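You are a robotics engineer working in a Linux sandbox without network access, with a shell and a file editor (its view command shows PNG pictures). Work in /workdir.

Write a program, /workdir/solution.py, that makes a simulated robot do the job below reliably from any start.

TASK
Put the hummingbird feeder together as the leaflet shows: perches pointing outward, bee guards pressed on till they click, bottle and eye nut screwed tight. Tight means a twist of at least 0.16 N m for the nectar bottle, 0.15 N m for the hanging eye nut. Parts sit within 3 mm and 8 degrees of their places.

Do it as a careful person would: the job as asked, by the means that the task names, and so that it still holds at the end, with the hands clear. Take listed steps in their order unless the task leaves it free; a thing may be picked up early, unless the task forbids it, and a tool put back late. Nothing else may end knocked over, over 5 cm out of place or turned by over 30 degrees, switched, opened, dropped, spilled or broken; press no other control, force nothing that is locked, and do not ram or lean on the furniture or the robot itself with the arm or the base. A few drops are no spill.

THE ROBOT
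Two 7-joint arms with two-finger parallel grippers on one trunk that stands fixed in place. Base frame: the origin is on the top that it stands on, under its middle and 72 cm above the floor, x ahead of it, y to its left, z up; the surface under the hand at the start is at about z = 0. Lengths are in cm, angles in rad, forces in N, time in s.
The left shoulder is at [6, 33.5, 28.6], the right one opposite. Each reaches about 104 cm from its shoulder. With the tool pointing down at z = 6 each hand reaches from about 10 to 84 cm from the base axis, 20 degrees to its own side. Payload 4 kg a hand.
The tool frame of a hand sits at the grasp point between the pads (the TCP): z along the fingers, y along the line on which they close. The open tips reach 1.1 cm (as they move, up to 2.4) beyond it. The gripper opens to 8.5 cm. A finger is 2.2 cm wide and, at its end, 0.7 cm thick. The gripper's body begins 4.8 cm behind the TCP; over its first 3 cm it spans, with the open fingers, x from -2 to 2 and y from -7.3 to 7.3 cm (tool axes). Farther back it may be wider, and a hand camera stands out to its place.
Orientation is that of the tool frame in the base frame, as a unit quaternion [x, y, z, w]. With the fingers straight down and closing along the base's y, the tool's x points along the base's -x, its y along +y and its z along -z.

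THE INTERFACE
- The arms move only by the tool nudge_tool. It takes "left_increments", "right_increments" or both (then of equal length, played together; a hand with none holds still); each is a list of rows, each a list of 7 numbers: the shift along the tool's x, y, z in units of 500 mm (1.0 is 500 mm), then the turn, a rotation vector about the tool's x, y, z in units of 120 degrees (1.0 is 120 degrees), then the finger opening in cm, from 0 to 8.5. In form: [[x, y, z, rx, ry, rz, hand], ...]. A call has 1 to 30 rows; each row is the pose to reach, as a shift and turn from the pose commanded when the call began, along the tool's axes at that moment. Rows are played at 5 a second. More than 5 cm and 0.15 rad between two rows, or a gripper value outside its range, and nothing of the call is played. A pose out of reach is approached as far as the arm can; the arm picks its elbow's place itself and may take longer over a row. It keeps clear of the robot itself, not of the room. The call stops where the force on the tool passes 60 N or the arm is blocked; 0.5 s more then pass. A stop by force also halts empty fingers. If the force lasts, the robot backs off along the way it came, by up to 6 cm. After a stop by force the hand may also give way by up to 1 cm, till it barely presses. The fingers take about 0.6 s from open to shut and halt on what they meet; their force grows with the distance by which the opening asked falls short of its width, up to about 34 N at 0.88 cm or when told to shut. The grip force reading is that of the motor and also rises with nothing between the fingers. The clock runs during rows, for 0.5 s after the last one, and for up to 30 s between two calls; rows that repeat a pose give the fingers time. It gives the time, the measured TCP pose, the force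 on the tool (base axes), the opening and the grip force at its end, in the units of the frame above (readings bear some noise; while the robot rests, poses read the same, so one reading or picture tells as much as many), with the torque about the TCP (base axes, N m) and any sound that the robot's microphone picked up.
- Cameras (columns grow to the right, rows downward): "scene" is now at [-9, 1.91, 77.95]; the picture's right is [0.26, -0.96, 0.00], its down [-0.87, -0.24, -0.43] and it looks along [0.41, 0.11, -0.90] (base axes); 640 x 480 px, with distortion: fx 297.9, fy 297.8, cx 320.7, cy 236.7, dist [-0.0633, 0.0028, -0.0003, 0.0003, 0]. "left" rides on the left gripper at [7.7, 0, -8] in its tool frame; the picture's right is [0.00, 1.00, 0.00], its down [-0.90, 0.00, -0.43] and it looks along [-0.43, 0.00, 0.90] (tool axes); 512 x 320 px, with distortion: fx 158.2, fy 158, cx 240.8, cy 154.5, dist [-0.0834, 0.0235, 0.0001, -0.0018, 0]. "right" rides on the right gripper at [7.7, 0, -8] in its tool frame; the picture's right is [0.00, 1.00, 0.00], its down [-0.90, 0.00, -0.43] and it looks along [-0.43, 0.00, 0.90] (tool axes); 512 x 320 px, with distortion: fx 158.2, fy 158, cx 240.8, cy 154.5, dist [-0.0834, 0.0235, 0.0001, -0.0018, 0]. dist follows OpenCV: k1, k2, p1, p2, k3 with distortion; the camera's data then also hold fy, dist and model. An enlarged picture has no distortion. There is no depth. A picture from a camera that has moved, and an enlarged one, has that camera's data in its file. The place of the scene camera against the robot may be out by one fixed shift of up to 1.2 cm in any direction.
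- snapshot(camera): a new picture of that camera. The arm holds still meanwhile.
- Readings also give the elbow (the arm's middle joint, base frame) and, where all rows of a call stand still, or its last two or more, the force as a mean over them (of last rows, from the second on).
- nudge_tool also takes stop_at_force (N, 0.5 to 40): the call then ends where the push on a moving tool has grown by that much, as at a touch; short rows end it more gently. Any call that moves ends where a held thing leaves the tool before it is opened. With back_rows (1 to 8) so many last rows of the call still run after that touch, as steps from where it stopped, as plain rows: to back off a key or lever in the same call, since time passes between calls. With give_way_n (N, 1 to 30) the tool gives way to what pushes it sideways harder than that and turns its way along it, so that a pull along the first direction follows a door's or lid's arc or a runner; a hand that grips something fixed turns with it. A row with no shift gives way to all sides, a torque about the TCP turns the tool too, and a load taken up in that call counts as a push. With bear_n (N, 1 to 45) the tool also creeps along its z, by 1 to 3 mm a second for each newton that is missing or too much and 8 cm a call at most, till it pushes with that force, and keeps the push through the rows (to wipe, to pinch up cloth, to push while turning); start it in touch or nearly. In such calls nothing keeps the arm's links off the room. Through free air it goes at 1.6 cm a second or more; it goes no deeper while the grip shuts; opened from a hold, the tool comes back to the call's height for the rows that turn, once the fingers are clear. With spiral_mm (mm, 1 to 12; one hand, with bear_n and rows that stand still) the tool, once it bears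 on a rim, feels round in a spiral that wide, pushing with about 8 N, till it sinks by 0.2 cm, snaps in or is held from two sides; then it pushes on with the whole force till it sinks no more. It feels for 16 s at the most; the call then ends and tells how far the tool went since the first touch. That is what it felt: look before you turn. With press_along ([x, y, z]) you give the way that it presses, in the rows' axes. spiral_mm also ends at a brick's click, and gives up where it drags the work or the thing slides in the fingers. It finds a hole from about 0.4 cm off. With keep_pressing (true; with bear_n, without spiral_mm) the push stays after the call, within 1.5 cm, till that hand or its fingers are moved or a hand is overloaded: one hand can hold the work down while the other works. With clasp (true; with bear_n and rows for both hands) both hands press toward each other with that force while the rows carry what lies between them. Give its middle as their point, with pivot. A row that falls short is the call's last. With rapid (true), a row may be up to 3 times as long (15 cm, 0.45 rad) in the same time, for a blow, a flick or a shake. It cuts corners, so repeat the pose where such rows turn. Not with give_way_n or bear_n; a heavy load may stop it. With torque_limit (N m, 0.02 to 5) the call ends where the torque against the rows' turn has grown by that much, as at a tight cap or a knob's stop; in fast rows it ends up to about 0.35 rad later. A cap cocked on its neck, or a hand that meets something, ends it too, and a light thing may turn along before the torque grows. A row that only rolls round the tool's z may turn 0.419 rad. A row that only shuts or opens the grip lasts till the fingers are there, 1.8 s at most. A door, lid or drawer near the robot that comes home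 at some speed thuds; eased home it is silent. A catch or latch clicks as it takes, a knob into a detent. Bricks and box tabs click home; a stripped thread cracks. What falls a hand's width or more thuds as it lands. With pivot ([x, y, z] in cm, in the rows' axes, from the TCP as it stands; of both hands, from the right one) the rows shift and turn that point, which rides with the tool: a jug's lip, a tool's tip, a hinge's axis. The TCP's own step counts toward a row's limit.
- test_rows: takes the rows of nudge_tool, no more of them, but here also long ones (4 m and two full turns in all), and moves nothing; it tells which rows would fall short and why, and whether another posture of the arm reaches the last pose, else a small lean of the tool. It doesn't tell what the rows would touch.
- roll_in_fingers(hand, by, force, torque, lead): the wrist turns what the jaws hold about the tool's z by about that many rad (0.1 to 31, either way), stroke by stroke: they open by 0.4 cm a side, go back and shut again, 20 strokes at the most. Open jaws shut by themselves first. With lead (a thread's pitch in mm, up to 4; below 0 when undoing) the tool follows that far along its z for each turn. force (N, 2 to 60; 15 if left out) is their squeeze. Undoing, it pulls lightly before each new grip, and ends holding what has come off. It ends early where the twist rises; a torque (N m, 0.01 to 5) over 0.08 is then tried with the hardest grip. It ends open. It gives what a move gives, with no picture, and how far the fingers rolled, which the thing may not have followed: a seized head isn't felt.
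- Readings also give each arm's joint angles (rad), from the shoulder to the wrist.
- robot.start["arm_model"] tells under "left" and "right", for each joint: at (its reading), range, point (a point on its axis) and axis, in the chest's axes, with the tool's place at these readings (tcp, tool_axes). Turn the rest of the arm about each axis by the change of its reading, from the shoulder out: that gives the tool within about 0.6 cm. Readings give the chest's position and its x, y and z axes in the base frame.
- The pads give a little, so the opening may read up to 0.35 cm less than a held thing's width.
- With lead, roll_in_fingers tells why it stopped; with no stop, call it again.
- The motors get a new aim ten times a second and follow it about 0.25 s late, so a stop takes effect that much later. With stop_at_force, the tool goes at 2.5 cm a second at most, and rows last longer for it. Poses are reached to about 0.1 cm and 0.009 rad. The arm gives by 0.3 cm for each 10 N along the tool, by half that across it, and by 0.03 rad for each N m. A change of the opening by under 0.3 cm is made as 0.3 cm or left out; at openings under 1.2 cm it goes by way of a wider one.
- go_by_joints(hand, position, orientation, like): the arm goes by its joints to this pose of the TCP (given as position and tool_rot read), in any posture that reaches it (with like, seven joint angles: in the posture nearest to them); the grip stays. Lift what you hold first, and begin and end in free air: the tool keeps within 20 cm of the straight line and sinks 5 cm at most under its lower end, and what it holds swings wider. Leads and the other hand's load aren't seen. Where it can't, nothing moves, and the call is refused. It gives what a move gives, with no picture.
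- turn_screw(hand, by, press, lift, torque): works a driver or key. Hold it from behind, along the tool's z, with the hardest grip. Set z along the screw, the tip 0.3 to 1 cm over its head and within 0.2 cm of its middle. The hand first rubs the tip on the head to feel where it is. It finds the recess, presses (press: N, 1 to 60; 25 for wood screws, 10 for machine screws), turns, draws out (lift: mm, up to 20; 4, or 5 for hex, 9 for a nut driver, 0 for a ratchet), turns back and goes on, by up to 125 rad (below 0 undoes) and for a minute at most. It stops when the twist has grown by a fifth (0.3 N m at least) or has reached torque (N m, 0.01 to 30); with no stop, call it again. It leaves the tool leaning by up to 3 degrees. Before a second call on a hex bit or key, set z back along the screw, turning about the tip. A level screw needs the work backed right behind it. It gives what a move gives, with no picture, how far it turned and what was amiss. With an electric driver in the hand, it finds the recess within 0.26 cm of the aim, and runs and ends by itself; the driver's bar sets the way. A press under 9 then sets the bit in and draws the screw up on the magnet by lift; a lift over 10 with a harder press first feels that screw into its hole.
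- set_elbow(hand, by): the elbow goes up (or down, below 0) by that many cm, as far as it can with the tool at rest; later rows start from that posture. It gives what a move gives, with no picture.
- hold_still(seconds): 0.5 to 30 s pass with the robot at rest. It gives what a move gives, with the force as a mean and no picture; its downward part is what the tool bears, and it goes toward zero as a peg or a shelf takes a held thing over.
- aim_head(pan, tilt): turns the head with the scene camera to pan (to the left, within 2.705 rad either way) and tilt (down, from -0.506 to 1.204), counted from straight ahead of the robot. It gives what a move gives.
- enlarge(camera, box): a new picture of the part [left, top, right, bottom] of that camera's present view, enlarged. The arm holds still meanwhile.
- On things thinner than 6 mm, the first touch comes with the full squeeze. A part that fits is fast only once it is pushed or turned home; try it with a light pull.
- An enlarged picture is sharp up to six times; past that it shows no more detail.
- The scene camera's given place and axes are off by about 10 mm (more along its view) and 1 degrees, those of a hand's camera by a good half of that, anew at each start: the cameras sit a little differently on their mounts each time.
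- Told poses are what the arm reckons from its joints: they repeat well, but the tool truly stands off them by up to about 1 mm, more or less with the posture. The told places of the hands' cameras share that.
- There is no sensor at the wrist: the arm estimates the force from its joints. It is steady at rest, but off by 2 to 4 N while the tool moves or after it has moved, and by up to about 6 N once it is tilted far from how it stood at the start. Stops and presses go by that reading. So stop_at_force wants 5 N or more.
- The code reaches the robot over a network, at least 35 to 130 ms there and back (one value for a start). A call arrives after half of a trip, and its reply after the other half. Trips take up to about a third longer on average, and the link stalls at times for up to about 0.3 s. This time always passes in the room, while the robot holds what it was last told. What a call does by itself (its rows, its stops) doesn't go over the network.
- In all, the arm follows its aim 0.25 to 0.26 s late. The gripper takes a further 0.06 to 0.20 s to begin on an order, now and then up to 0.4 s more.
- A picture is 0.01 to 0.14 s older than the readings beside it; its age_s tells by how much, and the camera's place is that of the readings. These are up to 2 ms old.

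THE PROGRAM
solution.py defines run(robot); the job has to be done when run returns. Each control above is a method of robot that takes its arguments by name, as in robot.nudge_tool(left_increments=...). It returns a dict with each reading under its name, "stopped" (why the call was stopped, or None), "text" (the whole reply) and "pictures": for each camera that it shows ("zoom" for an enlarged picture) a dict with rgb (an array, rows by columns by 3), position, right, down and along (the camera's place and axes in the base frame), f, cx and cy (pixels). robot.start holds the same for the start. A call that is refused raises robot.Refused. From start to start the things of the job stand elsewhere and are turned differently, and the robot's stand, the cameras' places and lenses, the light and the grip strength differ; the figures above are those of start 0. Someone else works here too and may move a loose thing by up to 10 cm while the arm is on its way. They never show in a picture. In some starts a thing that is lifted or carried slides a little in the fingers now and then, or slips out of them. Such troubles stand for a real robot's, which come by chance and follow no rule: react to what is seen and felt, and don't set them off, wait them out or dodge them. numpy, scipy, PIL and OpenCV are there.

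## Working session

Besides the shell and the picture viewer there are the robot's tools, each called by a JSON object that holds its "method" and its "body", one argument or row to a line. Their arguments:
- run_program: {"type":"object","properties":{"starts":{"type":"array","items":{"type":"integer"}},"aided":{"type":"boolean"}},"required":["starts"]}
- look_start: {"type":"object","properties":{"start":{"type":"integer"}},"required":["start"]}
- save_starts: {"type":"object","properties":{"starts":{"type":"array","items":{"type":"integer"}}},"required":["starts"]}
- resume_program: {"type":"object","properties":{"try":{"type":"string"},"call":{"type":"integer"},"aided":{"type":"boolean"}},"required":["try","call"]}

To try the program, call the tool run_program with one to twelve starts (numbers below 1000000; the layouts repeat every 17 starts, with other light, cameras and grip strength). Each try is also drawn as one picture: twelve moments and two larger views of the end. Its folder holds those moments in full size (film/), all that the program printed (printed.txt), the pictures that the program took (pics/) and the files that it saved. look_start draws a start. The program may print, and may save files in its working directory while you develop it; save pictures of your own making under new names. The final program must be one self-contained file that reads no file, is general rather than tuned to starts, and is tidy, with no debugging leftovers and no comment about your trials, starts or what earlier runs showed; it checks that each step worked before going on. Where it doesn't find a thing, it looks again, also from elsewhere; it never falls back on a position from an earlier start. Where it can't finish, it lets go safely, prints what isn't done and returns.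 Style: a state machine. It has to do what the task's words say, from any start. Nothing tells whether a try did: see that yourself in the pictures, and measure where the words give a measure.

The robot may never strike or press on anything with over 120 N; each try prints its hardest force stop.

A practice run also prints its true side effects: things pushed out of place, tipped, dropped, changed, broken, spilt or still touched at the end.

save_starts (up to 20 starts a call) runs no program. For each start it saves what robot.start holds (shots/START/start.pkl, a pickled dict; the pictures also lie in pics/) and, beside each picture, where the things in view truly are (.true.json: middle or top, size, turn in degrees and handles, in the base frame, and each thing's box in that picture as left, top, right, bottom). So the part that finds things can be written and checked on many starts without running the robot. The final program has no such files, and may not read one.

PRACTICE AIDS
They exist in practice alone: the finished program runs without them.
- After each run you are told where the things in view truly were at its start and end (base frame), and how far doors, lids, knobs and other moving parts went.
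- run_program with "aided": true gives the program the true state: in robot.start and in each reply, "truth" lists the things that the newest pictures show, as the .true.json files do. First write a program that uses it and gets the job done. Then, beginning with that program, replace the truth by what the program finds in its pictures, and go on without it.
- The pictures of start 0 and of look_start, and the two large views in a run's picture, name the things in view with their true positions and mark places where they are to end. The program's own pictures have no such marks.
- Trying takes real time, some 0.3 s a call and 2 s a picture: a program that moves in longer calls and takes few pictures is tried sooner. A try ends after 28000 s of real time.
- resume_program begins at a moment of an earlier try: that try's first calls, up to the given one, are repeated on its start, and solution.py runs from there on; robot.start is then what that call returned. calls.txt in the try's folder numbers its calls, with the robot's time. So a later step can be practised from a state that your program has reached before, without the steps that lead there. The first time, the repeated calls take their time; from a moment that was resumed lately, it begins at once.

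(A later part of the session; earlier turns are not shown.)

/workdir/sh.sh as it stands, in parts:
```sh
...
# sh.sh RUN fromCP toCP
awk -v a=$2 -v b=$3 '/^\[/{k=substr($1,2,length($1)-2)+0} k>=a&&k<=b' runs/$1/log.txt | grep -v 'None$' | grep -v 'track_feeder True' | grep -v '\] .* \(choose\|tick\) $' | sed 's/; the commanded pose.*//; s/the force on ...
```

```bash
cd /workdir && cat src/e_vision.py; sed -n 95,190p src/c_parts.py
```

```text
# ---------------------------------------------------------------- pictures and model fitting

# How far a fit may take a thing from its expected pose: along x, y and z, and about them.
FREE = (3.0, 3.0, 3.0, 1.0, 1.0, 1.0)
LOOSE = (1.0, 1.0, 0.3, 0.3, 0.3, 1.0)
SNUG = (0.3, 0.3, 0.04, 0.03, 0.03, 0.2)
HELD = (0.06, 0.2, 0.08, 0.03, 0.1, 0.03)
FLAT = (1.0, 1.0, 0.02, 0.002, 0.002, 1.0)
SLIDING = (0.2, 0.2, 0.02, 0.001, 0.001, 0.003)


class Thing:
    """A thing of some kind at a pose that is known to within `doubt` cm."""

    def __init__(self, kind, pose, doubt=0.1):
        self.kind, self.solid, self.pose, self.doubt = kind, kind.solid, pose, doubt
        self.score, self.seen, self.failures = 0.0, 0.0, 0
        self.expect(FLAT)

    def expect(self, spread, axes=np.eye(3)):
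        """Ties the next fit to the present pose, with a spread along and about the given axes."""
        rot = np.kron(np.eye(2), axes)
        self.belief, self.firmness = self.pose, rot @ np.diag(1 / np.square(spread)) @ rot.T
        return self

    @property
    def middle(self):
        return carry(self.pose, self.solid.middle)

    @property
    def cloud(self):
        return carry(self.pose, self.solid.cloud)

    def distance(self, points, limit):
        """How far the points are from its surface; beyond their limit, only a lower bound."""
        local = carry(inverse(self.pose), points)
        distance = norm(local - np.clip(local, self.solid.low, self.solid.high))
        near, most = distance < limit, np.max(limit)
        distance[near] = np.minimum(self.kind.tree.query(local[near], distance_upper_bound=most)[0], most)
        return distance


def displace(things, motion):
    for thing in things:
        thing.pose = motion @ thing.pose


class Eye:
    """A camera, with the correction from its told pose to its true one."""

    def __init__(self, offset=0.7, twist=0.012):
        self.fix = np.eye(4)
        self.spread = np.repeat([offset, twist], 3)
        self.firmness = np.diag(1 / self.spread ** 2)


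def told_pose(picture):
    axes = np.column_stack([picture[key] for key in ("right", "down", "along")])
    return frame(Rotation.from_matrix(axes).as_matrix(), picture["position"])


def ramp(value, start, end):
    return np.clip((value - start) / (end - start), 0, 1)


def hues(rgb):
    """Redness, yellowness and lightness, all on a logarithmic scale."""
    red, green, blue = np.moveaxis(np.log(rgb + 8), -1, 0)
    return red - green, green - blue, (red + green + blue) / 3


class View:
    """An enlarged picture, which has no distortion, and the parts of the robot that hide things in it."""

    def __init__(self, picture, eye, screens=(), balls=None):
        self.eye, self.told, self.screens = eye, told_pose(picture), list(screens)
        self.focal, self.centre = picture["f"], np.array([picture["cx"], picture["cy"]])
        self.rgb = cv2.GaussianBlur(np.asarray(picture["rgb"], np.float32), (0, 0), 0.8)
        self.size, self.made, self.focus = np.array(self.rgb.shape[1::-1]), {}, (np.zeros(3), np.inf)
        red, yellow, light = hues(self.rgb[::4, ::4])
        grey = (np.abs(red) < 0.2) & (np.abs(yellow - 0.08) < 0.25) & (light > 3.9)
        self.cast = (np.median(red[grey]), np.median(yellow[grey])) if grey.sum() > 300 else (0.0, 0.1)
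        self.depth = np.full(self.rgb.shape[:2], np.inf, np.float32)
        if balls is not None:
            local = self.local(balls[:, :3])
            for k in np.argsort(-local[:, 2]):
                if local[k, 2] > balls[k, 3] + 1:
                    ring = cross(unit(local[k]), [(np.cos(a), np.sin(a), 0) for a in np.arange(12) * PI / 6])
                    corners = np.clip(self.pixels(local[k] + unit(ring) * balls[k, 3]), -9999, 9999)
                    cv2.fillConvexPoly(self.depth, corners.astype(np.int32), float(local[k, 2]))

    def around(self, point, radius, fineness=np.inf):
        """The part of the picture about a point, with at most `fineness` pixels per cm."""
        scale, middle = self.scale(point), self.project(point)
        low = np.clip(middle - 1.3 * radius * scale, 0, self.size - 24).astype(int)
        high = np.clip(middle + 1.3 * radius * scale, low + 24, self.size).astype(int)
        ratio = min(1.0, max(fineness / scale, 16 / (high - low).min()))
        part, window = copy.copy(self), np.s_[low[1]:high[1], low[0]:high[0]]
        part.rgb = cv2.resize(self.rgb[window], None, fx=ratio, fy=ratio, interpolation=cv2.INTER_AREA)
        part.size, part.made = np.array(part.rgb.shape[1::-1]), {}
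        part.depth = cv2.resize(self.depth[window], tuple(part.size), interpolation=cv2.INTER_NEAREST)
        part.focal, part.centre = self.focal * ratio, (self.centre - low + 0.5) * ratio - 0.5
        return part

    def focused(self, point, radius):
        """The same view, in which only the edges within a radius of a point count."""
        part = self.around(point, radius + 1, 45)
        part.focus = point, radius
        return part

    @property
    def pose(self):
        return self.told @ self.eye.fix

    def local(self, points):
        return carry(inverse(self.pose), points)

    def pixels(self, local):
        return local[..., :2] / np.maximum(local[..., 2:], 1e-3) * self.focal + self.centre

    def project(self, points):
        return self.pixels(self.local(points))

    def scale(self, point):
        """Pixels per cm at a point."""
        return self.focal / max(self.local(point)[2], 1.0)

    def rays(self, pixels):
        flat = (np.asarray(pixels, float) - self.centre) / self.focal
        return np.concatenate([flat, np.ones_like(flat[..., :1])], -1) @ self.pose[:3, :3].T

    def on_level(self, pixels, height):
        rays, origin = self.rays(pixels), self.pose[:3, 3]
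        return origin + rays * (height - origin[2]) / np.minimum(rays[..., 2:], -1e-3)

    def shows(self, pixels, margin=2):
        return ((pixels > margin) & (pixels < self.size - 1 - margin)).all(axis=-1)

    def open_to(self, points):
        """Which points lie in the picture, with no arm in front of them."""
        local = self.local(points)
        pixels = self.pixels(local)
        cells = np.clip(pixels, 0, self.size - 1).astype(int)
        return (self.shows(pixels, 3) & (local[..., 2] > 2) & (norm(points - self.focus[0]) < self.focus[1])
                & (local[..., 2] < self.depth[cells[..., 1], cells[..., 0]]))

    def slopes(self, shrink=1):
        """The relative slopes of three tones along the columns and the rows of the shrunk picture."""
        if shrink not in self.made:
            tone = self.rgb @ np.float32([[0.3, 0.5, 0.2], [0.9, -0.9, 0.0], [0.3, 0.3, -0.6]]).T
            if shrink > 1:
                tone = cv2.GaussianBlur(tone, (0, 0), 0.45 * shrink)[::shrink, ::shrink]
            light = cv2.GaussianBlur(tone[..., 0], (0, 0), max(8 / shrink, 3))[..., None] + 20
            self.made[shrink] = [cv2.Sobel(tone, cv2.CV_32F, dx, 1 - dx, scale=1 / 8) / light for dx in (1, 0)]
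        return self.made[shrink]

    def field(self, shrink):
        """Edge directions (as doubled angles) times their distinctness, in the shrunk picture."""
        if ("field", shrink) not in self.made:
            gx, gy = self.slopes(shrink)
            doubled = np.dstack([(gx * gx - gy * gy).sum(axis=2), (2 * gx * gy).sum(axis=2)])
            self.made["field", shrink] = doubled / (norm(doubled)[..., None] + np.float32(0.035 ** 2))
        return self.made["field", shrink]

    def stain(self, colour):
        """How surely each pixel has a colour."""
        if colour not in self.made:
            red, yellow, light = hues(self.rgb)
            red, yellow = red - self.cast[0], yellow - self.cast[1]
            scale = self.scale(self.on_level(self.size / 2, 0))
            if colour == "red":
                stain = ramp(red, 0.07, 0.18) * ramp(yellow - 0.2 * red, 0.15, 0.05)
            elif colour == "green":
                stain = ramp(red, -0.1, -0.3) * ramp(yellow, 0.0, 0.12)
            elif colour == "gold":
                stain = ramp(yellow - red, 0.15, 0.4) * ramp(yellow, 0.35, 0.55) * ramp(red, -0.12, -0.02)
                pad = np.ones((int(np.clip(0.9 * scale, 3, 60)),) * 2, np.uint8)
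                pale = cv2.dilate(stain, pad) * ramp(yellow - red, 0.08, 0.2) * ramp(red, -0.12, -0.02) * ramp(light, 4.7, 4.9)
                glare = cv2.morphologyEx(stain, cv2.MORPH_CLOSE, pad) * ramp(light, 5.3, 5.4)
                stain = np.max([stain, pale, glare], axis=0)
            elif colour == "wood":
                stain = ramp(yellow, 0.1, 0.2) * ramp(red, 0.0, 0.06) * ramp(yellow - 0.3 * red, 0.0, 0.1)
            else:
                size = int(np.clip(2.4 * scale, 5, 250))
                lift = cv2.morphologyEx(light, cv2.MORPH_TOPHAT, np.ones((size, size), np.uint8))
                stain = ramp(lift, 0.1, 0.22) * ramp(np.hypot(red, yellow), 0.3, 0.2)
            self.made[colour] = (stain * ramp(light, 2.7, 3.0)).astype(np.float32)
        return self.made[colour]

    def silhouette(self, solids, rim=0):
        """The pixels that the (solid, pose) pairs cover, widened by `rim` pixels."""
        mask = np.zeros(self.size[::-1], np.uint8)
        for solid, pose in solids:
            local = self.local(carry(pose, solid.points))
            faces = solid.faces[solid.facing(carry(inverse(pose), self.pose[:3, 3]))]
            corners = np.clip(self.pixels(local), -2e4, 2e4)[faces[(local[faces, 2] > 0.5).all(axis=1)]]
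            near = ((corners.max(axis=1) > 0) & (corners.min(axis=1) < self.size)).all(axis=1)
            for triangle in np.rint(corners[near] * 16).astype(np.int32):
                cv2.fillConvexPoly(mask, triangle, 1, shift=4)
        return cv2.dilate(mask, np.ones((2 * int(rim) + 1,) * 2, np.uint8)) > 0


def sample(image, pixels):
    """The image's values at pixels given as an (n, m, 2) array."""
    return cv2.remap(image, pixels.astype(np.float32), None, cv2.INTER_LINEAR, borderMode=cv2.BORDER_REPLICATE)


def shapes(things):
    return [(thing.solid, thing.pose) for thing in things]


def hidden(view, local, solids, slack=0.04):
    """Which points, given in the camera's frame, lie behind any of the (solid, pose) pairs."""
    result = np.zeros(len(local), bool)
    for solid, pose in solids:
        pose = inverse(view.pose) @ pose
        middle = carry(pose, solid.middle)
        near = np.flatnonzero(~result & (norm(cross(unit(local), middle)) < solid.radius))
        if not len(near):
            continue
        corners = carry(pose, solid.points)[solid.faces[solid.facing(inverse(pose)[:3, 3])]]
        spans = cross(np.roll(corners, -1, axis=1), np.roll(corners, -2, axis=1))
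        volume = np.sum(spans[:, 0] * corners[:, 0], axis=1)
        spans = (spans[np.abs(volume) > 1e-7] / volume[np.abs(volume) > 1e-7, None, None]).astype(np.float32)
        points = (local[near] * (1 - slack / norm(local[near]))[:, None]).astype(np.float32).T
        a, b, c = (spans[:, k] @ points for k in range(3))
        result[near] = ((np.minimum(np.minimum(a, b), c) >= 0) & (a + b + c > 1)).any(axis=0)
    return result


class Outline:
    """Points along the edges of a thing that show in a view."""

    def __init__(self, view, thing, others=(), most=500):
        self.view, self.thing, solid, inner = view, thing, thing.solid, thing.kind.inner
        eye = carry(inverse(thing.pose), view.pose[:3, 3])
        front = solid.facing(eye)[solid.sides]
        turning = front[:, 0] != front[:, 1]
        chosen = np.flatnonzero(turning | (solid.sharp & front.any(axis=1) & (inner > 0)))
        start, end = solid.points[solid.edges[chosen]].transpose(1, 0, 2)
        lengths = norm(cross(end - start, unit(start - eye)))
        total = np.cumsum(lengths)
        step = max(2.5 / view.scale(thing.middle), min(total[-1], 80 * view.focus[1]) / (2 * most))
        marks = np.arange(step / 2, total[-1], step)
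        which = np.searchsorted(total, marks)
        self.tangents = (end - start)[which]
        self.points = end[which] - self.tangents * ((total[which] - marks) / lengths[which])[:, None]
        local, _, normals = self.locate()
        keep = ~hidden(view, local, [(solid, thing.pose)])
        whole = keep.sum()
        keep &= view.open_to(carry(thing.pose, self.points))
        keep[keep] = ~hidden(view, local[keep], [*shapes(others), *view.screens])
        self.share = keep.sum() / max(whole, 1)
        local, normals = local[keep], np.pad(normals[keep], ((0, 0), (0, 1)))
        aside = normals * 2 * local[:, 2:] / view.focal
        self.rim = np.zeros(len(local))
        for sign in (1, -1):
            self.rim += sign * ~hidden(view, 50 * (local + sign * aside), [(solid, thing.pose)])
        self.points, self.tangents = self.points[keep], self.tangents[keep]
        self.weight = np.where(self.rim != 0, 1.0, inner)

    def locate(self):
        """The points in the camera's frame and in the picture, and the edges' normals there."""
        pose = inverse(self.view.pose) @ self.thing.pose
        local = carry(pose, self.points)
        normals = unit(cross(local, self.tangents @ pose[:3, :3].T)[:, :2])
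        return local, self.view.pixels(local), normals

    def seek(self, reach):
        """For each point the offset along its normal to the likeliest edge, and how distinct that is."""
        _, pixels, normals = self.locate()
        span = int(np.ceil(2 * reach)) + 1
        steps = np.arange(-span, span + 1)
        probe = pixels[:, None] + steps[:, None] * normals[:, None]
        gx, gy = (sample(slope, probe) for slope in self.view.slopes())
        nx, ny = normals[:, 0, None, None], normals[:, 1, None, None]
        across = norm(gx * nx + gy * ny)
        strength = np.maximum(across - 1.2 * norm(gx * ny - gy * nx), 0)[:, 1:-1]
        before, here, after = across[:, :-2], across[:, 1:-1], across[:, 2:]
        peak = (here >= before) & (here > after)
        merit = peak * strength / (strength + 0.04) * np.exp(-0.5 * (steps[1:-1] / reach) ** 2)
        best = np.arange(len(pixels)), merit.argmax(axis=1)
        bend = np.minimum(before - 2 * here + after, -1e-6)[best]
        offset = steps[1:-1][best[1]] + np.clip(0.5 * (before - after)[best] / bend, -0.5, 0.5)
        distinct = (peak * strength)[best] ** 2
        self.marks = pixels + offset[:, None] * normals
        self.trust = distinct / (distinct + 0.012 ** 2)
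        return offset

    def match(self):
        """The weighted share of the points that have an edge on them."""
        if not self.weight.sum():
            return 0.0
        tolerance = max(1.1, 0.035 * self.view.scale(self.thing.middle))
        close = np.exp(-0.5 * (self.seek(tolerance) / tolerance) ** 2)
        return float(np.average(self.trust * close, weights=self.weight))

    def best_shift(self, reach):
        """Slides the outline by up to `reach` pixels: the best agreement and its shift."""
        if self.weight.sum() < 5:
            return 0.0, np.zeros(2)
        _, pixels, normals = self.locate()
        shrink = int(np.clip(np.ptp(pixels, axis=0).max() / 70, 1, 4))
        span = int(np.ceil(reach / shrink))
        field = np.pad(self.view.field(shrink), ((span, span + 1), (span, span + 1), (0, 0)))
        cells = np.rint(pixels / shrink).astype(int)
        low, high = cells.min(axis=0), cells.max(axis=0) + 1
        stamp = np.zeros((*(high - low)[::-1], 2), np.float32)
        doubled = np.column_stack([normals[:, 0] ** 2 - normals[:, 1] ** 2, 2 * normals[:, 0] * normals[:, 1]])
        np.add.at(stamp, tuple((cells - low).T[::-1]), doubled * self.weight[:, None] / self.weight.sum())
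        agreement = cv2.matchTemplate(field[low[1]:high[1] + 2 * span, low[0]:high[0] + 2 * span], stamp, cv2.TM_CCORR)
        _, top, _, where = cv2.minMaxLoc(agreement)
        return top, (np.array(where) - span) * float(shrink)


def slide(view, thing, reach, others=(), level=True):
    """Moves a thing by up to `reach` cm to where its edges agree best with the picture."""
    middle = thing.middle
    agreement, moved = Outline(view, thing, others, 350).best_shift(reach * view.scale(middle))
    pixel = view.project(middle) + moved
    across = view.pose[:3, 3] + view.rays(pixel) * view.local(middle)[2]
    thing.pose = shift((view.on_level(pixel, middle[2]) if level else across) - middle) @ thing.pose
    return agreement


def fit(things, views, reaches=(5, 3, 1.5, 1.2), others=(), eyes=(), riders=()):
    """Fits the things' poses, and the given cameras' corrections, to the edges in the views.

    Riders move as one with the first thing; others only hide edges.
    """
    slots = {id(item): slice(6 * k, 6 * k + 6) for k, item in enumerate([*things, *eyes])}
    for reach in reaches:
        outlines = [Outline(view, thing, [other for other in (*others, *things, *riders) if other is not thing])
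                    for view in views for thing in (*things, *riders)]
        outlines = [outline for outline in outlines if outline.weight.sum() > 5]
        for step in range(4):
            square, pull = np.zeros((6 * len(slots),) * 2), np.zeros(6 * len(slots))
            for item in (*things, *eyes):
                if item in eyes:
                    error = np.r_[item.fix[:3, 3], rotvec(item.fix[:3, :3])]
                else:
                    error = np.r_[item.middle - carry(item.belief, item.solid.middle),
                                  rotvec(item.pose[:3, :3] @ item.belief[:3, :3].T)]
                square[slots[id(item)], slots[id(item)]] = item.firmness
                pull[slots[id(item)]] = -item.firmness @ error
            for outline in outlines:
                view, thing = outline.view, things[0] if outline.thing in riders else outline.thing
                if step % 2 == 0:
                    outline.seek(reach)
                local, pixels, normals = outline.locate()
                miss = np.sum((outline.marks - pixels) * normals, axis=1)
                weight = outline.weight * outline.trust / (1 + (miss / (0.7 * reach)) ** 2) ** 2
                weight *= min(1.0, 80 / outline.weight.sum()) / 0.6 ** 2
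                slope = np.column_stack([normals, -np.sum(normals * local[:, :2], axis=1) / local[:, 2]])
                slope *= view.focal / local[:, 2:]
                world = slope @ view.pose[:3, :3].T
                lever = carry(outline.thing.pose, outline.points) - thing.middle
                jac = np.zeros((len(miss), len(pull)))
                jac[:, slots[id(thing)]] = np.hstack([world, cross(lever, world)])
                if view.eye in eyes:
                    jac[:, slots[id(view.eye)]] = -np.hstack([slope, cross(local, slope)])
                square += jac.T @ (jac * weight[:, None])
                pull += jac.T @ (miss * weight)
            change = np.linalg.solve(square, pull).reshape(-1, 2, 3)
            for thing, (move, twist) in zip(things, change):
                displace([thing, *riders] if thing is things[0] else [thing], shift(move) @ turn_about(twist, thing.middle))
            for eye, (move, twist) in zip(eyes, change[len(things):]):
                eye.fix = eye.fix @ shift(move) @ turn(twist)
    for thing in (*things, *riders):
        own = [outline for outline in outlines if outline.thing is thing]
        thing.seen = max((outline.share for outline in own), default=0.0)
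        thing.score = min((outline.match() for outline in own if outline.share > 0.4 * thing.seen), default=0.0)


def align_eye(eye, views, poses, solid):
    """Sets a camera's correction so that a solid's poses, found view by view, become one on the table."""
    marks = solid.middle + solid.radius * np.array([X, -X, Y, -Y]) * 0.7
    local = [view.local(carry(pose, marks)) for view, pose in zip(views, poses)]

    def unpack(values):
        return shift(values[:3]) @ turn(values[3:6]), shift(*values[6:8], 0) @ turn(Z * values[8])

    def misses(values):
        fix, pose = unpack(values)
        errors = [carry(view.told @ fix, seen) - carry(pose, marks) for view, seen in zip(views, local)]
        return np.r_[np.ravel(errors) / 0.1, values[:6] / eye.spread]

    guess = np.r_[np.zeros(6), poses[0][:2, 3], heading(poses[0])]
    eye.fix, pose = unpack(least_squares(misses, guess, loss="soft_l1", f_scale=2.0).x)
    return pose


def aim_eye(view, pixels, points):
    """Sets a view's camera correction so that known points appear at their pixels."""
    def misses(values):
        view.eye.fix = shift(values[:3]) @ turn(values[3:])
        return np.r_[np.ravel(view.project(points) - pixels) / 1.5, values / view.eye.spread]

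    misses(least_squares(misses, np.zeros(6), loss="cauchy", f_scale=3.0, x_scale=view.eye.spread).x)
def cover_meshes():
    plate = lathe([(1.9, 0), (7.2, 0), (7.2, 0.35), (2.3, 0.35), (2.3, 1.4), (1.9, 1.4), (1.9, 0)], 48)
    return [plate] + repeated(5, placed(shift(TUBE_CIRCLE, 0, 0), disc(0.485, 0.34, 0.355, 16)))


def flower_meshes():
    phi = np.arange(40) * PI / 20
    aside = wrap(phi, 2 * PI / 5) / (PI / 5)
    edge = 1.905 - 0.2 * aside ** 2 - 0.05 * aside ** 4
    rings = [(0.7, 0.2), (edge, 0.37), (edge, 0.89), (0.7, 0.75), (0.7, 0.2)]
    petals = skin([np.column_stack([r * np.cos(phi), r * np.sin(phi), z + 0 * phi]) for r, z in rings])
    return [petals, lathe([(0.45, 0), (0.91, 0), (0.91, 0.9), (0.575, 0.9), (0.45, 0.77), (0.45, 0)])]


def guard_meshes():
    arc, around = np.linspace(0, PI, 9)[:, None], np.arange(10) * PI / 5
    out = 0.083 * np.cos(around)
    rib = skin(np.stack([(0.767 + out) * np.cos(arc), 0.083 * np.sin(around) + 0 * arc,
                         0.7 + (0.865 + out) * np.sin(arc)], -1))
    return [pipe(0.79, 0.856, 0, 0.7)] + [placed(turn(Z * k * PI / 4), rib) for k in range(4)]


def perch_meshes():
    return [block((-0.635, 0.635), (-0.635, 0.635), (0, 1.29), 0.08),
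            block((-0.29, 0.29), (-0.29, 0.29), (-1.2, 0.1), 0.05),
            block((0, 3.4), (-0.24, 0.24), (0.36, 0.84), 0.07), rod((3.4, -1.5, 0.6), (3.4, 1.5, 0.6), 0.3)]


def perch_grips():
    face = [(x, 0, z) for x in (-0.35, 0.35) for z in (0.4, 0.9)]
    shaft = [(x, 0, 0.6) for x in (1.2, 1.85, 2.5)]
    ends = [(1.53, y, 0.6) for y in (-0.4, 0, 0.4)]
    return ([Grip(axis, face, 1.3) for axis in (Y, -Y)]
            + [Grip(axis, shaft, 0.5, exact=False) for axis in (Y, -Y, Z, -Z)]
            + [Grip(axis, ends, 4.35, exact=False) for axis in (X, -X)])


def nut_meshes():
    return [lathe([(0, 0.9), (0.51, 0.9), (0.51, 0), (1.18, 0), (1.18, 1.11), (0, 1.11)]),
            placed(shift(0, 0, 2.6) @ turn(Y * PI / 2), hoop(1.2, 0.233))]


def nut_grips():
    eye = [(0, y, z) for y in (-0.8, 0.8) for z in (1.8, 2.6, 3.4)]
    return ([Grip(axis, eye, 0.47) for axis in (X, -X)]
            + [Grip(axis, [(0, 0, z) for z in (0.3, 0.55, 0.8)], 2.37, exact=False) for axis in (X, -X, Y, -Y)]
            + [Grip(axis, [(0, 0, z) for z in (2.3, 2.6, 2.9)], 2.87, exact=False) for axis in (Y, -Y)])


def bottle_meshes():
    body = lathe([(0, 0), (1.15, 0), (1.15, 1.39), (2.12, 1.39), (2.12, 1.79), (1.35, 1.79), (2.5, 3.57),
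                  (2.745, 4.05), (2.745, 12.2), (2.65, 12.5), (2.33, 12.71), (2.33, 13.29), (0, 13.29)], 32)
    return [body] + [pipe(2.7, 2.76, 5.83 + 1.53 * k, 5.95 + 1.53 * k, 32) for k in range(4)]


def rack_meshes():
    posts = [block((-0.88, 0.88), (0.82, 2.58), (0.5, 2.6)), block((-0.8, 0.8), (-0.75, -0.25), (0.5, 2.95))]
    return [block((-15.45, 15.45), (-2.93, 2.93), (0, 1.1))] + [
        placed(shift(6.6 * k, 0, 0), post) for k in range(-2, 3) for post in posts]


TUBE_CIRCLE, SOCKET_CIRCLE, FIFTH = 4.7, 8.15, 2 * PI / 5
STUD = disc(0.365, 13.25, 16.42, 16)
TUMBLED = np.arange(20, 180, 20)

BASIN = Kind("basin", basin_meshes(), "white", period=FIFTH)
COVER = Kind("cover", cover_meshes(), "red", period=FIFTH, leans=(10, 20), grips=round_grips(4.6, (0.8, 1.2), 20))
COVER.paints.append(("white", Solid(disc(1.9, 0, 1.4))))
FLOWER = Kind("flower", flower_meshes(), "white", 5, FIFTH, ((0, 0), (180, 0)), TUMBLED, (0, 30, 50, 62),
              round_grips(3.6, (0.65,), 10, 0.7, 0.09), spacing=0.15)
GUARD = Kind("bee guard", guard_meshes(), "gold", 5, PI / 4, ((0, 0), (90, 0), (117, 0)), (20, 40, 60, 140, 160, 180),
             (0, 12, 24), round_grips(1.7, (0.3, 0.5, 0.7), 16), inner=0.5, spacing=0.1)
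PERCH = Kind("perch", perch_meshes(), "green", 5, rests=((23.5, 0), (174, 0), (88, 108), (88, -108)), leans=TUMBLED,
             drops=(0, 15, 28, 45), grips=perch_grips(), inner=0.3, spacing=0.15)
BOTTLE = Kind("bottle", bottle_meshes() + [STUD], "red", period=0, rests=((90, 0), (0, 0)), leans=(70, 80, 100, 110),
              grips=round_grips(5.55, (10.2, 10.8, 11.4)) + round_grips(5.55, (7.4, 8.0, 8.6)), spacing=0.35)
BOTTLE.paints += [("gold", Solid(STUD)), ("white", BOTTLE.solid)]
MOAT = Kind("ant moat", [lathe([(0.45, 0), (2.25, 0), (2.66, 2.15), (2.38, 2.15), (2.0, 0.3), (0.9, 0.3), (0.9, 2.0),
                                (0.57, 2.0), (0.45, 1.85), (0.45, 0)], 32)],
            "green", period=0, rests=((0, 0), (180, 0)), leans=TUMBLED, drops=(0, 25, 45, 57),
            grips=round_grips(5.3, (1.5, 1.8, 2.1)))
MOAT.paints.append(("white", MOAT.solid))
NUT = Kind("eye nut", nut_meshes(), "gold", period=PI, rests=((0, 0), (109, 0)), leans=TUMBLED, drops=(0, 12, 24),
           grips=nut_grips(), spacing=0.15)
RACK = Kind("rack", rack_meshes(), "wood", inner=0.5, spacing=0.35)
STAND = Kind("stand", [block((-3.55, 3.55), (-3.55, 3.55), (0, 1.1)), pipe(1.3, 2.4, 0.5, 2.75)], "wood",
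             period=PI / 2, inner=0.5, spacing=0.3)
SHEET = turn(Y * PI / 6)
LEAFLET = Kind("leaflet", [placed(SHEET, block((0, 0.3), (-21.2, 21.2), (0, 30.3))),
                           block((0, 18.8), (-21.2, 21.2), (0, 0.2))], inner=0.0, spacing=1.0)
LEAFLET.paints = [(colour, LEAFLET.solid) for colour in ("red", "green", "gold", "wood", "white")]
TABLE_SIZE = np.array([123.5, 86.0])
TABLE = Kind("table", [block(*np.outer(TABLE_SIZE, [-0.5, 0.5]), (-0.05, 0))], period=PI, inner=0.0, spacing=10)
PARTS = (COVER, FLOWER, GUARD, PERCH, BOTTLE, MOAT, NUT)
DECKS = {COVER: 0.35, RACK: 1.1, STAND: 1.1}
BY_SIZE = (COVER, BOTTLE, RACK, STAND, MOAT, FLOWER, PERCH, NUT, GUARD)
```

```bash
cd /workdir && grep -n 'TROUBLE' runs/015_start58/log.txt | cut -c1-100; grep -n '^\[' runs/015_start58/log.txt | grep -v 'choose\|tick\|carry\|pick\|insert\|verify\|recover' | cut -d: -f2- | sed 's/ w=[0-9]*//' | cut -c1-100 | head -120
```

```text
210:TROUBLE no camera gets a view of [-16.   2.   0.]
228:TROUBLE the left arm finds no way to its goal
235:TROUBLE no camera gets a view of [-15.   2.   1.]
239:TROUBLE no camera gets a view of [-15.   2.   1.]
244:TROUBLE no camera gets a view of [-15.   2.   1.]
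253:TROUBLE no camera gets a view of [-15.   2.   1.]
258:TROUBLE no camera gets a view of [-15.   2.   1.]
262:TROUBLE no camera gets a view of [-15.   2.   1.]
267:TROUBLE no camera gets a view of [-15.   2.   1.]
276:TROUBLE no camera gets a view of [-15.   2.   1.]
311:TROUBLE the flower does not go onto its seat
345:TROUBLE the flower does not go onto its seat
[0] #0 t=0 cpu=2 survey 
[1] #12 t=7 cpu=15 calibrate 
[2] #46 t=132 cpu=68 take_stock 
[4] #46 t=132 cpu=75 look cover [59.16 30.2  -0.07] tilt 0 s 0.79
[5] #49 t=145 cpu=77 make_plan cover [59.15 30.17 -0.11] tilt 0 s 0.79
[6] #49 t=145 cpu=77 look perch [65.64 30.77  1.26] tilt 27 s 0.79
[7] #56 t=160 cpu=83 make_plan perch [65.65 30.7   1.6 ] tilt 30 s 0.80
[10] #68 t=186 cpu=86 set_down 
[12] #72 t=192 cpu=86 look cover [59.1  30.18 -0.14] tilt 0 s 0.78
[13] #76 t=200 cpu=88 make_plan cover [59.2  30.19 -0.14] tilt 0 s 0.79
[14] #76 t=200 cpu=88 look perch [56.84 29.44  1.2 ] tilt 24 s 0.60
[15] #83 t=211 cpu=93 make_plan perch [56.46 29.61  1.63] tilt 8 s 0.75
[18] #95 t=232 cpu=94 set_down 
[20] #99 t=238 cpu=94 look cover [59.21 30.17 -0.13] tilt 0 s 0.79
[21] #103 t=245 cpu=95 make_plan cover [59.19 30.16 -0.1 ] tilt 0 s 0.85
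[28] #128 t=284 cpu=102 look flower [34.47 -3.14  0.  ] tilt 0 s 0.80
[29] #132 t=288 cpu=104 make_plan flower [34.51 -3.22  0.09] tilt 0 s 0.72
[36] #157 t=324 cpu=107 look flower [13.92  6.83  0.  ] tilt 0 s 0.81
[37] #161 t=329 cpu=110 make_plan flower [14.    7.03  0.05] tilt 0 s 0.74
[44] #187 t=372 cpu=114 look flower [24.34 29.49  0.  ] tilt 0 s 0.79
[45] #194 t=385 cpu=116 make_plan flower [24.34 29.82  0.03] tilt 0 s 0.80
[52] #219 t=421 cpu=119 look flower [ 9.6   8.98 -0.  ] tilt 0 s 0.73
[54] #222 t=425 cpu=120 look flower [28.56 37.69  0.02] tilt 0 s 0.67
[55] #228 t=437 cpu=122 make_plan flower [28.63 37.4   0.04] tilt 0 s 0.78
[60] #261 t=488 cpu=130 reject 
[61] #261 t=488 cpu=130 look flower [36.41 16.51  2.42] tilt 0 s 0.61
[63] #264 t=492 cpu=131 recheck 
[65] #269 t=495 cpu=133 search 
[67] #272 t=500 cpu=134 search 
[69] #277 t=511 cpu=136 search 
[71] #280 t=516 cpu=137 resurvey 
[73] #292 t=523 cpu=145 recheck 
[75] #297 t=537 cpu=146 search 
[77] #300 t=543 cpu=149 search 
[79] #303 t=550 cpu=150 look flower [ 27.7 -19.7  -0. ] tilt 0 s 0.70
[81] #306 t=554 cpu=151 search 
[83] #309 t=558 cpu=152 recheck 
[85] #314 t=564 cpu=154 search 
[87] #317 t=570 cpu=156 search 
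[89] #320 t=574 cpu=157 search 
[91] #323 t=579 cpu=159 search 
[93] #326 t=583 cpu=160 recheck 
[95] #331 t=592 cpu=162 search 
[97] #334 t=597 cpu=163 search 
[99] #337 t=603 cpu=164 search 
[101] #340 t=608 cpu=165 search 
[103] #343 t=611 cpu=166 recheck 
[105] #348 t=618 cpu=168 look flower [33.86 48.32 -0.  ] tilt 0 s 0.77
[107] #351 t=624 cpu=169 resurvey 
[109] #362 t=630 cpu=173 look flower [ 3.92 -4.02  1.81] tilt 80 s 0.47
[111] #366 t=640 cpu=174 search 
[113] #373 t=655 cpu=176 recheck 
[115] #379 t=672 cpu=179 search 
[117] #383 t=681 cpu=180 look flower [5.64 0.29 0.94] tilt 40 s 0.56
[119] #386 t=686 cpu=181 look flower [ 3.14 -4.87  2.03] tilt 100 s 0.65
[121] #389 t=691 cpu=183 look flower [-15.61   2.06  -0.  ] tilt 0 s 0.74
[124] #392 t=716 cpu=199 recheck 
[126] #397 t=720 cpu=201 look flower [-15.61   2.06  -0.  ] tilt 0 s 0.74
[127] #402 t=742 cpu=213 make_plan flower [-15.02   2.06   0.06] tilt 0 s 0.73
[131] #404 t=778 cpu=483 look flower [-15.02   2.06   0.06] tilt 0 s 0.73
[134] #412 t=811 cpu=494 look flower [-15.02   2.06   0.06] tilt 0 s 0.73
[137] #415 t=827 cpu=504 look flower [-15.02   2.06   0.06] tilt 0 s 0.73
[140] #416 t=847 cpu=521 recheck 
[142] #422 t=854 cpu=523 look flower [-15.02   2.06   0.06] tilt 0 s 0.73
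[145] #425 t=876 cpu=537 look flower [-15.02   2.06   0.06] tilt 0 s 0.73
[148] #426 t=893 cpu=552 look flower [-15.02   2.06   0.06] tilt 0 s 0.73
[151] #428 t=913 cpu=569 look flower [-15.02   2.06   0.06] tilt 0 s 0.73
[154] #429 t=933 cpu=587 recheck 
[156] #435 t=944 cpu=588 look flower [-15.02   2.06   0.06] tilt 0 s 0.73
[159] #438 t=961 cpu=599 look flower [-15.02   2.06   0.06] tilt 0 s 0.73
[160] #443 t=984 cpu=615 make_plan flower [-15.08   2.25   0.03] tilt 0 s 0.76
[163] #461 t=1045 cpu=634 replan 
[167] #492 t=1084 cpu=639 replan 
[169] #496 t=1090 cpu=640 set_down 
[171] #500 t=1097 cpu=640 look flower [37.93 -2.98  0.  ] tilt 0 s 0.74
[172] #504 t=1100 cpu=641 make_plan flower [38.13 -2.88  0.01] tilt 0 s 0.81
[176] #544 t=1175 cpu=648 give_up 
[177] #549 t=1185 cpu=648 end 
```

View /workdir/runs/015_start58/film.png

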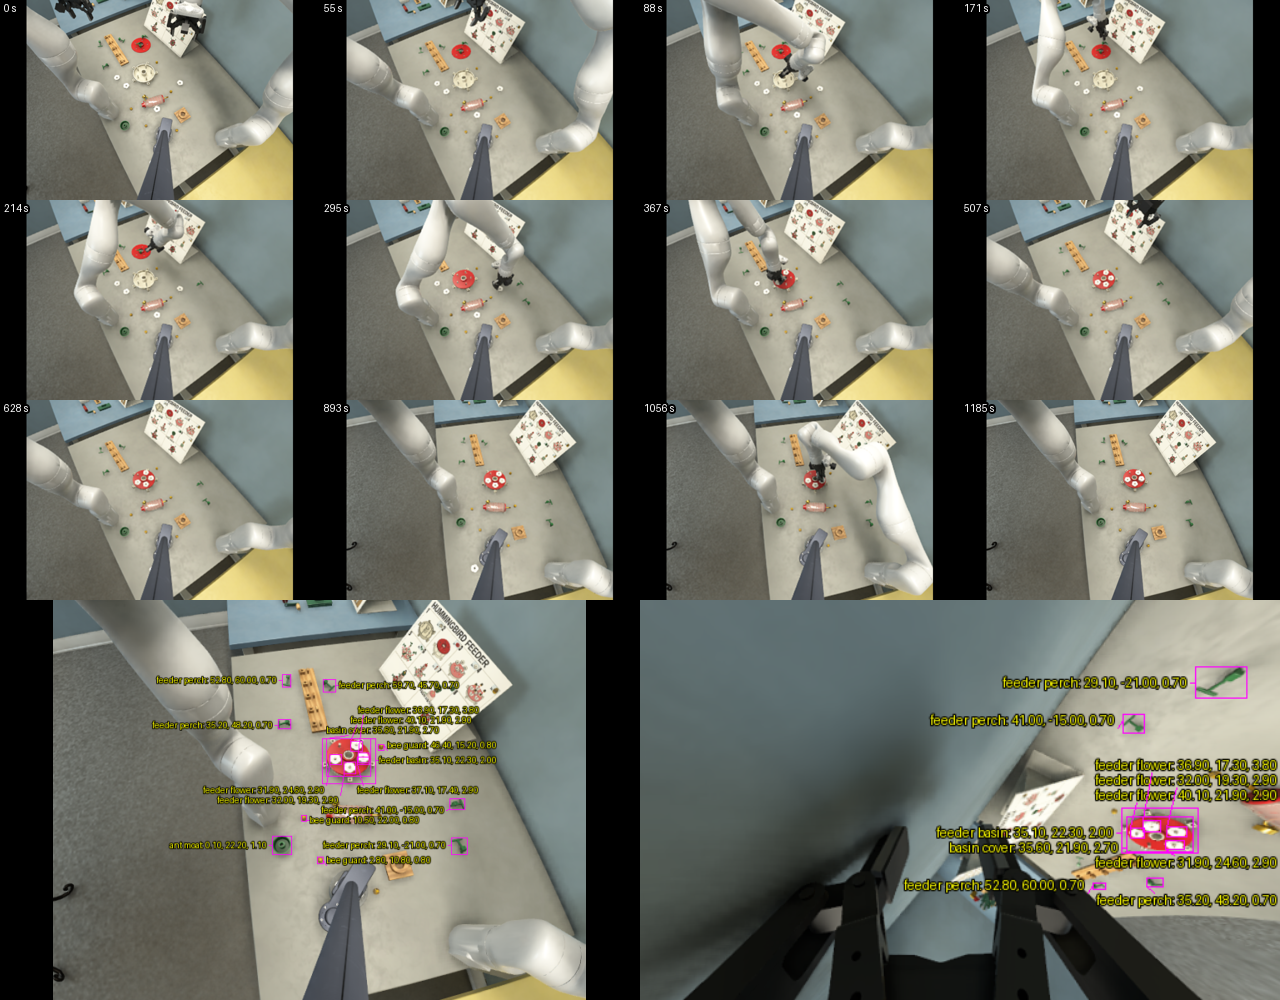

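```bash
cd /workdir && sed -n '/^\[56\]/,/^\[65\]/p' runs/015_start58/log.txt | cut -c1-140; sed -n '/^\[73\]/,/^\[74\]/p;/^\[83\]/,/^\[84\]/p;/^\[93\]/,/^\[94\]/p;/^\[103\]/,/^\[104\]/p' runs/015_start58/log.txt | cut -c1-140; sed -n '/^\[1\]/,/^\[3\]/p' runs/015_start58/log.txt | cut -c1-140; ls runs/015_start58/v02[4-6]*
```

```text
[56] #228 t=437 cpu=123 w=921 pick 
   232 track True [ 0.02 -0.03 -0.02 -0.19  0.03  0.03] z 0.02 s 0.83
[57] #236 t=450 cpu=123 w=937 carry 
   240 measure_load True [-0.09  0.01 -0.01  0.25  0.58  0.78] s 0.64 w 3.32 y -0.08
   241 track_feeder True [-0.   -0.32 -0.02 -0.03  0.09  0.25] s [0.63 0.63]
[58] #241 t=457 cpu=124 w=960 insert 
   244 measure_load True [-0.01 -0.    0.01 -0.03 -0.17 -0.02] s 0.61 w 3.32 y -0.08
    local [0.17 0.01 0.01] 0.88 0.39
   246 nudge_tool stopped in row 6 (left hand): the force on the tool changed by as much as was asked; the commanded pose now li 
   247 nudge_tool stopped in row 5 (left hand): it sank and bears again, or is held from two sides; the commanded pose is now th {'the left 
    spiral [0.22 0.02 1.68] -> [-0.03 -0.02  0.01]
    release at [-0.02 -0.03  0.01]
[59] #250 t=472 cpu=125 w=998 verify 
   252 track_feeder True [ 0.02  0.01  0.01 -0.02 -0.02 -0.29] s [0.72 0.61]
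   253 seated False [ 0.1  -0.01  0.02 -0.18  0.22 -9.35] s 0.85 seen 0.90
   256 track_feeder True [ 0.    0.03 -0.   -0.03  0.09  0.15] s [0.68 0.58]
   257 seated False [ 0.03 -0.01  0.04  0.46  0.88 -9.65] s 0.80 seen 0.92
   260 track_feeder True [ 0.03  0.03  0.01 -0.02 -0.   -0.05] s [0.67 0.59]
   261 seated False [ 0.06  0.01  0.01  0.52 -0.15 -9.5 ] s 0.86 seen 0.92
[60] #261 t=488 cpu=130 w=1037 reject 
[61] #261 t=488 cpu=130 w=1037 look flower [36.41 16.51  2.42] tilt 0 s 0.61
[62] #264 t=492 cpu=131 w=1044 choose 
[63] #264 t=492 cpu=131 w=1044 recheck 
   267 track_feeder True [ 0.   -0.05 -0.02 -0.02  0.01 -0.09] s [0.8  0.64]
   268 seated False [ 0.09 -0.17 -0.   -0.32  0.87  0.22] s 0.12 seen 0.90
   269 seated False [ 0.08  0.02  0.04  0.09 -0.88 -9.46] s 0.86 seen 0.94
[64] #269 t=495 cpu=133 w=1056 choose 
[65] #269 t=495 cpu=133 w=1056 search 
[73] #292 t=523 cpu=145 w=1119 recheck 
   295 track_feeder True [-0.01  0.01  0.01  0.06 -0.08 -0.03] s [0.72 0.62]
   296 seated False [ 0.27 -0.21 -0.    0.05  0.08  6.74] s 0.13 seen 0.90
   297 seated False [ 0.06 -0.03  0.01 -0.32  0.63 -9.42] s 0.84 seen 0.92
[74] #297 t=537 cpu=146 w=1140 choose 
[83] #309 t=558 cpu=152 w=1173 recheck 
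   312 track_feeder True [ 0.02 -0.02 -0.   -0.    0.02  0.13] s [0.73 0.62]
   313 seated False [-0.12  0.05 -0.    0.5   0.03 -3.15] s 0.14 seen 0.91
   314 seated False [ 0.1  -0.02  0.02 -0.64 -0.26 -9.65] s 0.80 seen 0.91
[84] #314 t=564 cpu=154 w=1189 choose 
[93] #326 t=583 cpu=160 w=1223 recheck 
   329 track_feeder True [-0.06 -0.04  0.02 -0.05  0.02 -0.18] s [0.58 0.51]
   330 seated False [ 0.24  0.23  0.01 -2.37  0.78  0.85] s 0.13 seen 0.89
   331 seated False [ 0.11  0.01  0.03 -0.26  0.35 -9.48] s 0.77 seen 0.89
[94] #331 t=592 cpu=162 w=1241 choose 
[103] #343 t=611 cpu=166 w=1273 recheck 
   346 track_feeder True [ 0.01  0.16 -0.02  0.02 -0.01  0.14] s [0.61 0.57]
   347 seated False [-0.24  0.1  -0.   -2.61 -1.36  4.76] s 0.12 seen 0.88
   348 seated False [ 0.06 -0.02  0.04  0.53  0.35 -9.51] s 0.87 seen 0.90
[104] #348 t=618 cpu=168 w=1288 choose 
[1] #12 t=7 cpu=15 w=54 calibrate 
[2] #46 t=132 cpu=68 w=365 take_stock 
[3] #46 t=132 cpu=75 w=390 choose 
runs/015_start58/v0240.jpg
runs/015_start58/v0241.jpg
runs/015_start58/v0244.jpg
runs/015_start58/v0252.jpg
runs/015_start58/v0253.jpg
runs/015_start58/v0256.jpg
runs/015_start58/v0257.jpg
runs/015_start58/v0260.jpg
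runs/015_start58/v0261.jpg
runs/015_start58/v0264.jpg
runs/015_start58/v0267.jpg
runs/015_start58/v0268.jpg
runs/015_start58/v0269.jpg
```

```bash
cd /workdir && cat > st.sh <<'E'
#!/bin/bash
grep '^\[\|TROUBLE' runs/$1/log.txt | grep -v 'choose\|tick\|carry\|pick\|insert\|verify\|recover' | sed 's/ w=[0-9]*//; s/; the commanded.*//' | awk '{ if ($5=="search"||$5=="recheck"||$5=="resurvey") {printf "%s%s ", $1,substr($5,1,5); nl=1} else { if(nl) print ""; nl=0; print } }' | cut -c1-${2:-200}
E
chmod +x st.sh; ./st.sh 015_start59 | head -100
```

```text
[0] #0 t=0 cpu=2 survey 
[1] #12 t=8 cpu=13 calibrate 
[2] #45 t=103 cpu=38 take_stock 
[4] #45 t=103 cpu=46 look cover [93.37 -1.56 -0.02] tilt 0 s 0.73
[5] #48 t=115 cpu=47 make_plan cover [93.03 -1.56 -0.02] tilt 0 s 0.89
TROUBLE the cover slipped out of the fingers
[10] #61 t=142 cpu=55 look cover [92.99 -1.73 -0.02] tilt 0 s 0.85
[11] #64 t=146 cpu=56 make_plan cover [92.98 -1.73 -0.01] tilt 0 s 0.87
[18] #91 t=187 cpu=59 look flower [37.25  7.26  0.  ] tilt 0 s 0.81
[19] #95 t=194 cpu=61 make_plan flower [37.07  7.21  0.06] tilt 0 s 0.84
[26] #121 t=230 cpu=64 look flower [51.62 23.96  0.  ] tilt 0 s 0.80
[27] #126 t=237 cpu=66 make_plan flower [51.61 23.75  0.02] tilt 0 s 0.80
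[34] #152 t=272 cpu=68 look flower [65.83 23.1   1.91] tilt 140 s 0.48
[36] #156 t=279 cpu=71 look flower [45.58 28.22  0.02] tilt 0 s 0.70
[37] #160 t=286 cpu=72 make_plan flower [45.57 28.27  0.05] tilt 0 s 0.82
[44] #184 t=321 cpu=75 look flower [13.21 12.31  0.  ] tilt 0 s 0.84
[45] #192 t=339 cpu=78 make_plan flower [13.33 12.38  0.01] tilt 0 s 0.81
[46] #192 t=339 cpu=78 look bottle [12.91 10.78  2.61] tilt 89 s 0.65
[47] #195 t=343 cpu=80 make_plan bottle [13.13 10.87  2.61] tilt 89 s 0.64
[50] #207 t=370 cpu=87 set_down 
[52] #211 t=377 cpu=87 look flower [24.89  2.   -0.  ] tilt 0 s 0.73
[54] #215 t=387 cpu=89 look flower [13.33 12.38  0.01] tilt 0 s 0.81
[55] #219 t=392 cpu=90 make_plan flower [13.32 12.44  0.01] tilt 0 s 0.82
[62]searc [64]searc [66]searc [68]resur 
[70] #265 t=447 cpu=107 look flower [ 32.36 -16.82   0.  ] tilt 0 s 0.83
[71] #269 t=461 cpu=108 make_plan flower [ 32.13 -16.39   0.02] tilt 0 s 0.85
[78] #294 t=500 cpu=113 look bee guard [34.87 -3.11 -0.  ] tilt 0 s 0.69
[79] #298 t=505 cpu=114 make_plan bee guard [34.75 -2.96  0.02] tilt 0 s 0.75
[84] #329 t=560 cpu=125 reject 
[85] #329 t=560 cpu=125 look bee guard [56.22  8.86  3.54] tilt 0 s 0.58
[87] #332 t=564 cpu=127 look bee guard [60.47  9.32  0.  ] tilt 0 s 0.74
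[88] #339 t=583 cpu=135 make_plan bee guard [60.65  9.95  1.09] tilt 106 s 0.72
[90]reche 
[92] #347 t=592 cpu=138 look bee guard [30.64 -6.16 -0.01] tilt 0 s 0.68
[93] #351 t=599 cpu=139 make_plan bee guard [30.56 -6.1  -0.01] tilt 0 s 0.77
[98] #376 t=635 cpu=143 press 
[101] #384 t=649 cpu=145 look bee guard [29.47 21.67 -0.  ] tilt 0 s 0.65
[103] #387 t=652 cpu=146 look bee guard [21.51 20.31  0.  ] tilt 0 s 0.61
[104] #391 t=656 cpu=147 make_plan bee guard [21.51 20.28  0.  ] tilt 0 s 0.75
[109] #414 t=686 cpu=152 press 
[112] #422 t=700 cpu=153 look bee guard [65.08 15.57  0.01] tilt 0 s 0.54
[113] #427 t=708 cpu=156 make_plan bee guard [65.01 15.58  0.01] tilt 0 s 0.75
[118] #450 t=740 cpu=162 press 
[121] #458 t=753 cpu=164 look bee guard [ 7.36 12.44  0.  ] tilt 0 s 0.84
[122] #464 t=763 cpu=165 make_plan bee guard [ 7.54 12.38 -0.  ] tilt 0 s 0.81
[127] #487 t=795 cpu=171 press 
[130] #495 t=809 cpu=172 look bee guard [60.65  9.95  1.09] tilt 106 s 0.72
[131] #502 t=829 cpu=181 make_plan bee guard [60.67  9.89  1.07] tilt 104 s 0.70
[133] #502 t=829 cpu=182 look bee guard [60.67  9.89  1.07] tilt 104 s 0.70
[135]reche [137]searc [139]searc [141]searc [143]resur [145]reche 
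[147] #537 t=900 cpu=199 look bee guard [29.33 21.65 -0.  ] tilt 0 s 0.68
[149]searc 
[151] #543 t=914 cpu=204 look bee guard [60.51  9.56  0.84] tilt 92 s 0.50
[152] #550 t=930 cpu=215 make_plan bee guard [60.63  9.75  1.19] tilt 109 s 0.68
[154] #550 t=930 cpu=216 look bee guard [60.63  9.75  1.19] tilt 109 s 0.68
[155] #557 t=951 cpu=226 make_plan bee guard [60.61  9.75  1.11] tilt 107 s 0.69
[157]reche 
[159] #561 t=965 cpu=229 look bee guard [60.61  9.75  1.11] tilt 107 s 0.69
[160] #565 t=970 cpu=232 make_plan bee guard [60.69  9.86  1.17] tilt 115 s 0.71
[162] #565 t=970 cpu=233 look bee guard [60.69  9.86  1.17] tilt 115 s 0.71
[163] #572 t=992 cpu=242 make_plan bee guard [60.65  9.75  1.15] tilt 107 s 0.58
[165] #572 t=992 cpu=243 look bee guard [60.65  9.75  1.15] tilt 107 s 0.58
[166] #579 t=1012 cpu=252 make_plan bee guard [60.65  9.75  1.14] tilt 106 s 0.64
[168] #579 t=1012 cpu=253 look bee guard [60.65  9.75  1.14] tilt 106 s 0.64
[170]reche [172]searc [174]searc [176]searc [178]searc [180]reche [182]searc [184]searc [186]searc [188]searc [190]reche 
[192] #624 t=1111 cpu=273 look bee guard [60.67  9.98  1.22] tilt 116 s 0.66
[193] #631 t=1130 cpu=282 make_plan bee guard [60.7   9.9   1.08] tilt 106 s 0.71
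[195] #631 t=1130 cpu=283 look bee guard [60.7   9.9   1.08] tilt 106 s 0.71
[196] #638 t=1151 cpu=289 make_plan bee guard [60.68  9.92  1.05] tilt 106 s 0.72
[198] #638 t=1151 cpu=290 look bee guard [60.68  9.92  1.05] tilt 106 s 0.72
[199] #642 t=1160 cpu=292 make_plan bee guard [60.65  9.96  1.07] tilt 112 s 0.69
[201] #642 t=1160 cpu=293 look bee guard [60.65  9.96  1.07] tilt 112 s 0.69
[202] #646 t=1172 cpu=296 make_plan bee guard [60.66  9.91  1.13] tilt 111 s 0.72
[204]reche 
[206] #650 t=1187 cpu=299 look bee guard [60.66  9.91  1.13] tilt 111 s 0.72
[207] #658 t=1202 cpu=305 make_plan bee guard [60.67  9.84  1.45] tilt 113 s 0.53
[209] #658 t=1202 cpu=306 look bee guard [60.67  9.84  1.45] tilt 113 s 0.53
[210] #665 t=1224 cpu=315 make_plan bee guard [60.7   9.92  1.01] tilt 107 s 0.69
[212] #665 t=1224 cpu=316 look bee guard [60.7   9.92  1.01] tilt 107 s 0.69
[213] #672 t=1239 cpu=322 make_plan bee guard [60.69  9.9   1.04] tilt 108 s 0.70
[215] #672 t=1239 cpu=323 look bee guard [60.69  9.9   1.04] tilt 108 s 0.70
[216] #676 t=1255 cpu=326 make_plan bee guard [60.66  9.93  1.08] tilt 111 s 0.70
[218]reche 
[220] #680 t=1264 cpu=328 look bee guard [60.66  9.93  1.08] tilt 111 s 0.70
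[221] #687 t=1286 cpu=337 make_plan bee guard [60.68  9.91  1.08] tilt 106 s 0.72
[223] #687 t=1286 cpu=338 look bee guard [60.68  9.91  1.08] tilt 106 s 0.72
[224] #697 t=1307 cpu=346 make_plan bee guard [60.67  9.94  1.06] tilt 107 s 0.68
[226] #697 t=1307 cpu=347 look bee guard [60.67  9.94  1.06] tilt 107 s 0.68
[227] #701 t=1316 cpu=349 make_plan bee guard [60.71  9.96  1.17] tilt 114 s 0.74
[229] #701 t=1316 cpu=350 look bee guard [60.71  9.96  1.17] tilt 114 s 0.74
[231]reche [233]searc [235]searc [237]resur 
[239] #730 t=1361 cpu=364 look bee guard [29.75 21.4  -0.  ] tilt 0 s 0.69
[241]reche [243]searc [245]searc [247]searc [249]searc [251]reche [253]searc [255]searc [257]searc [259]searc [261]reche [263]searc [265]searc [267]searc [269]resur [271]reche 
[273] #801 t=1510 cpu=393 look bee guard [29.16 21.87 -0.  ] tilt 0 s 0.67
[275]searc [277]searc [279]searc [281]reche [283]searc [285]searc [287]searc [289]searc [291]reche [293]searc [295]searc [297]searc [299]searc [301]reche [303]resur 
[305] #874 t=1670 cpu=427 look bee guard [29.23 21.76 -0.  ] tilt 0 s 0.68
[307] #878 t=1685 cpu=429 give_up 
[308] #880 t=1692 cpu=429 end 
```

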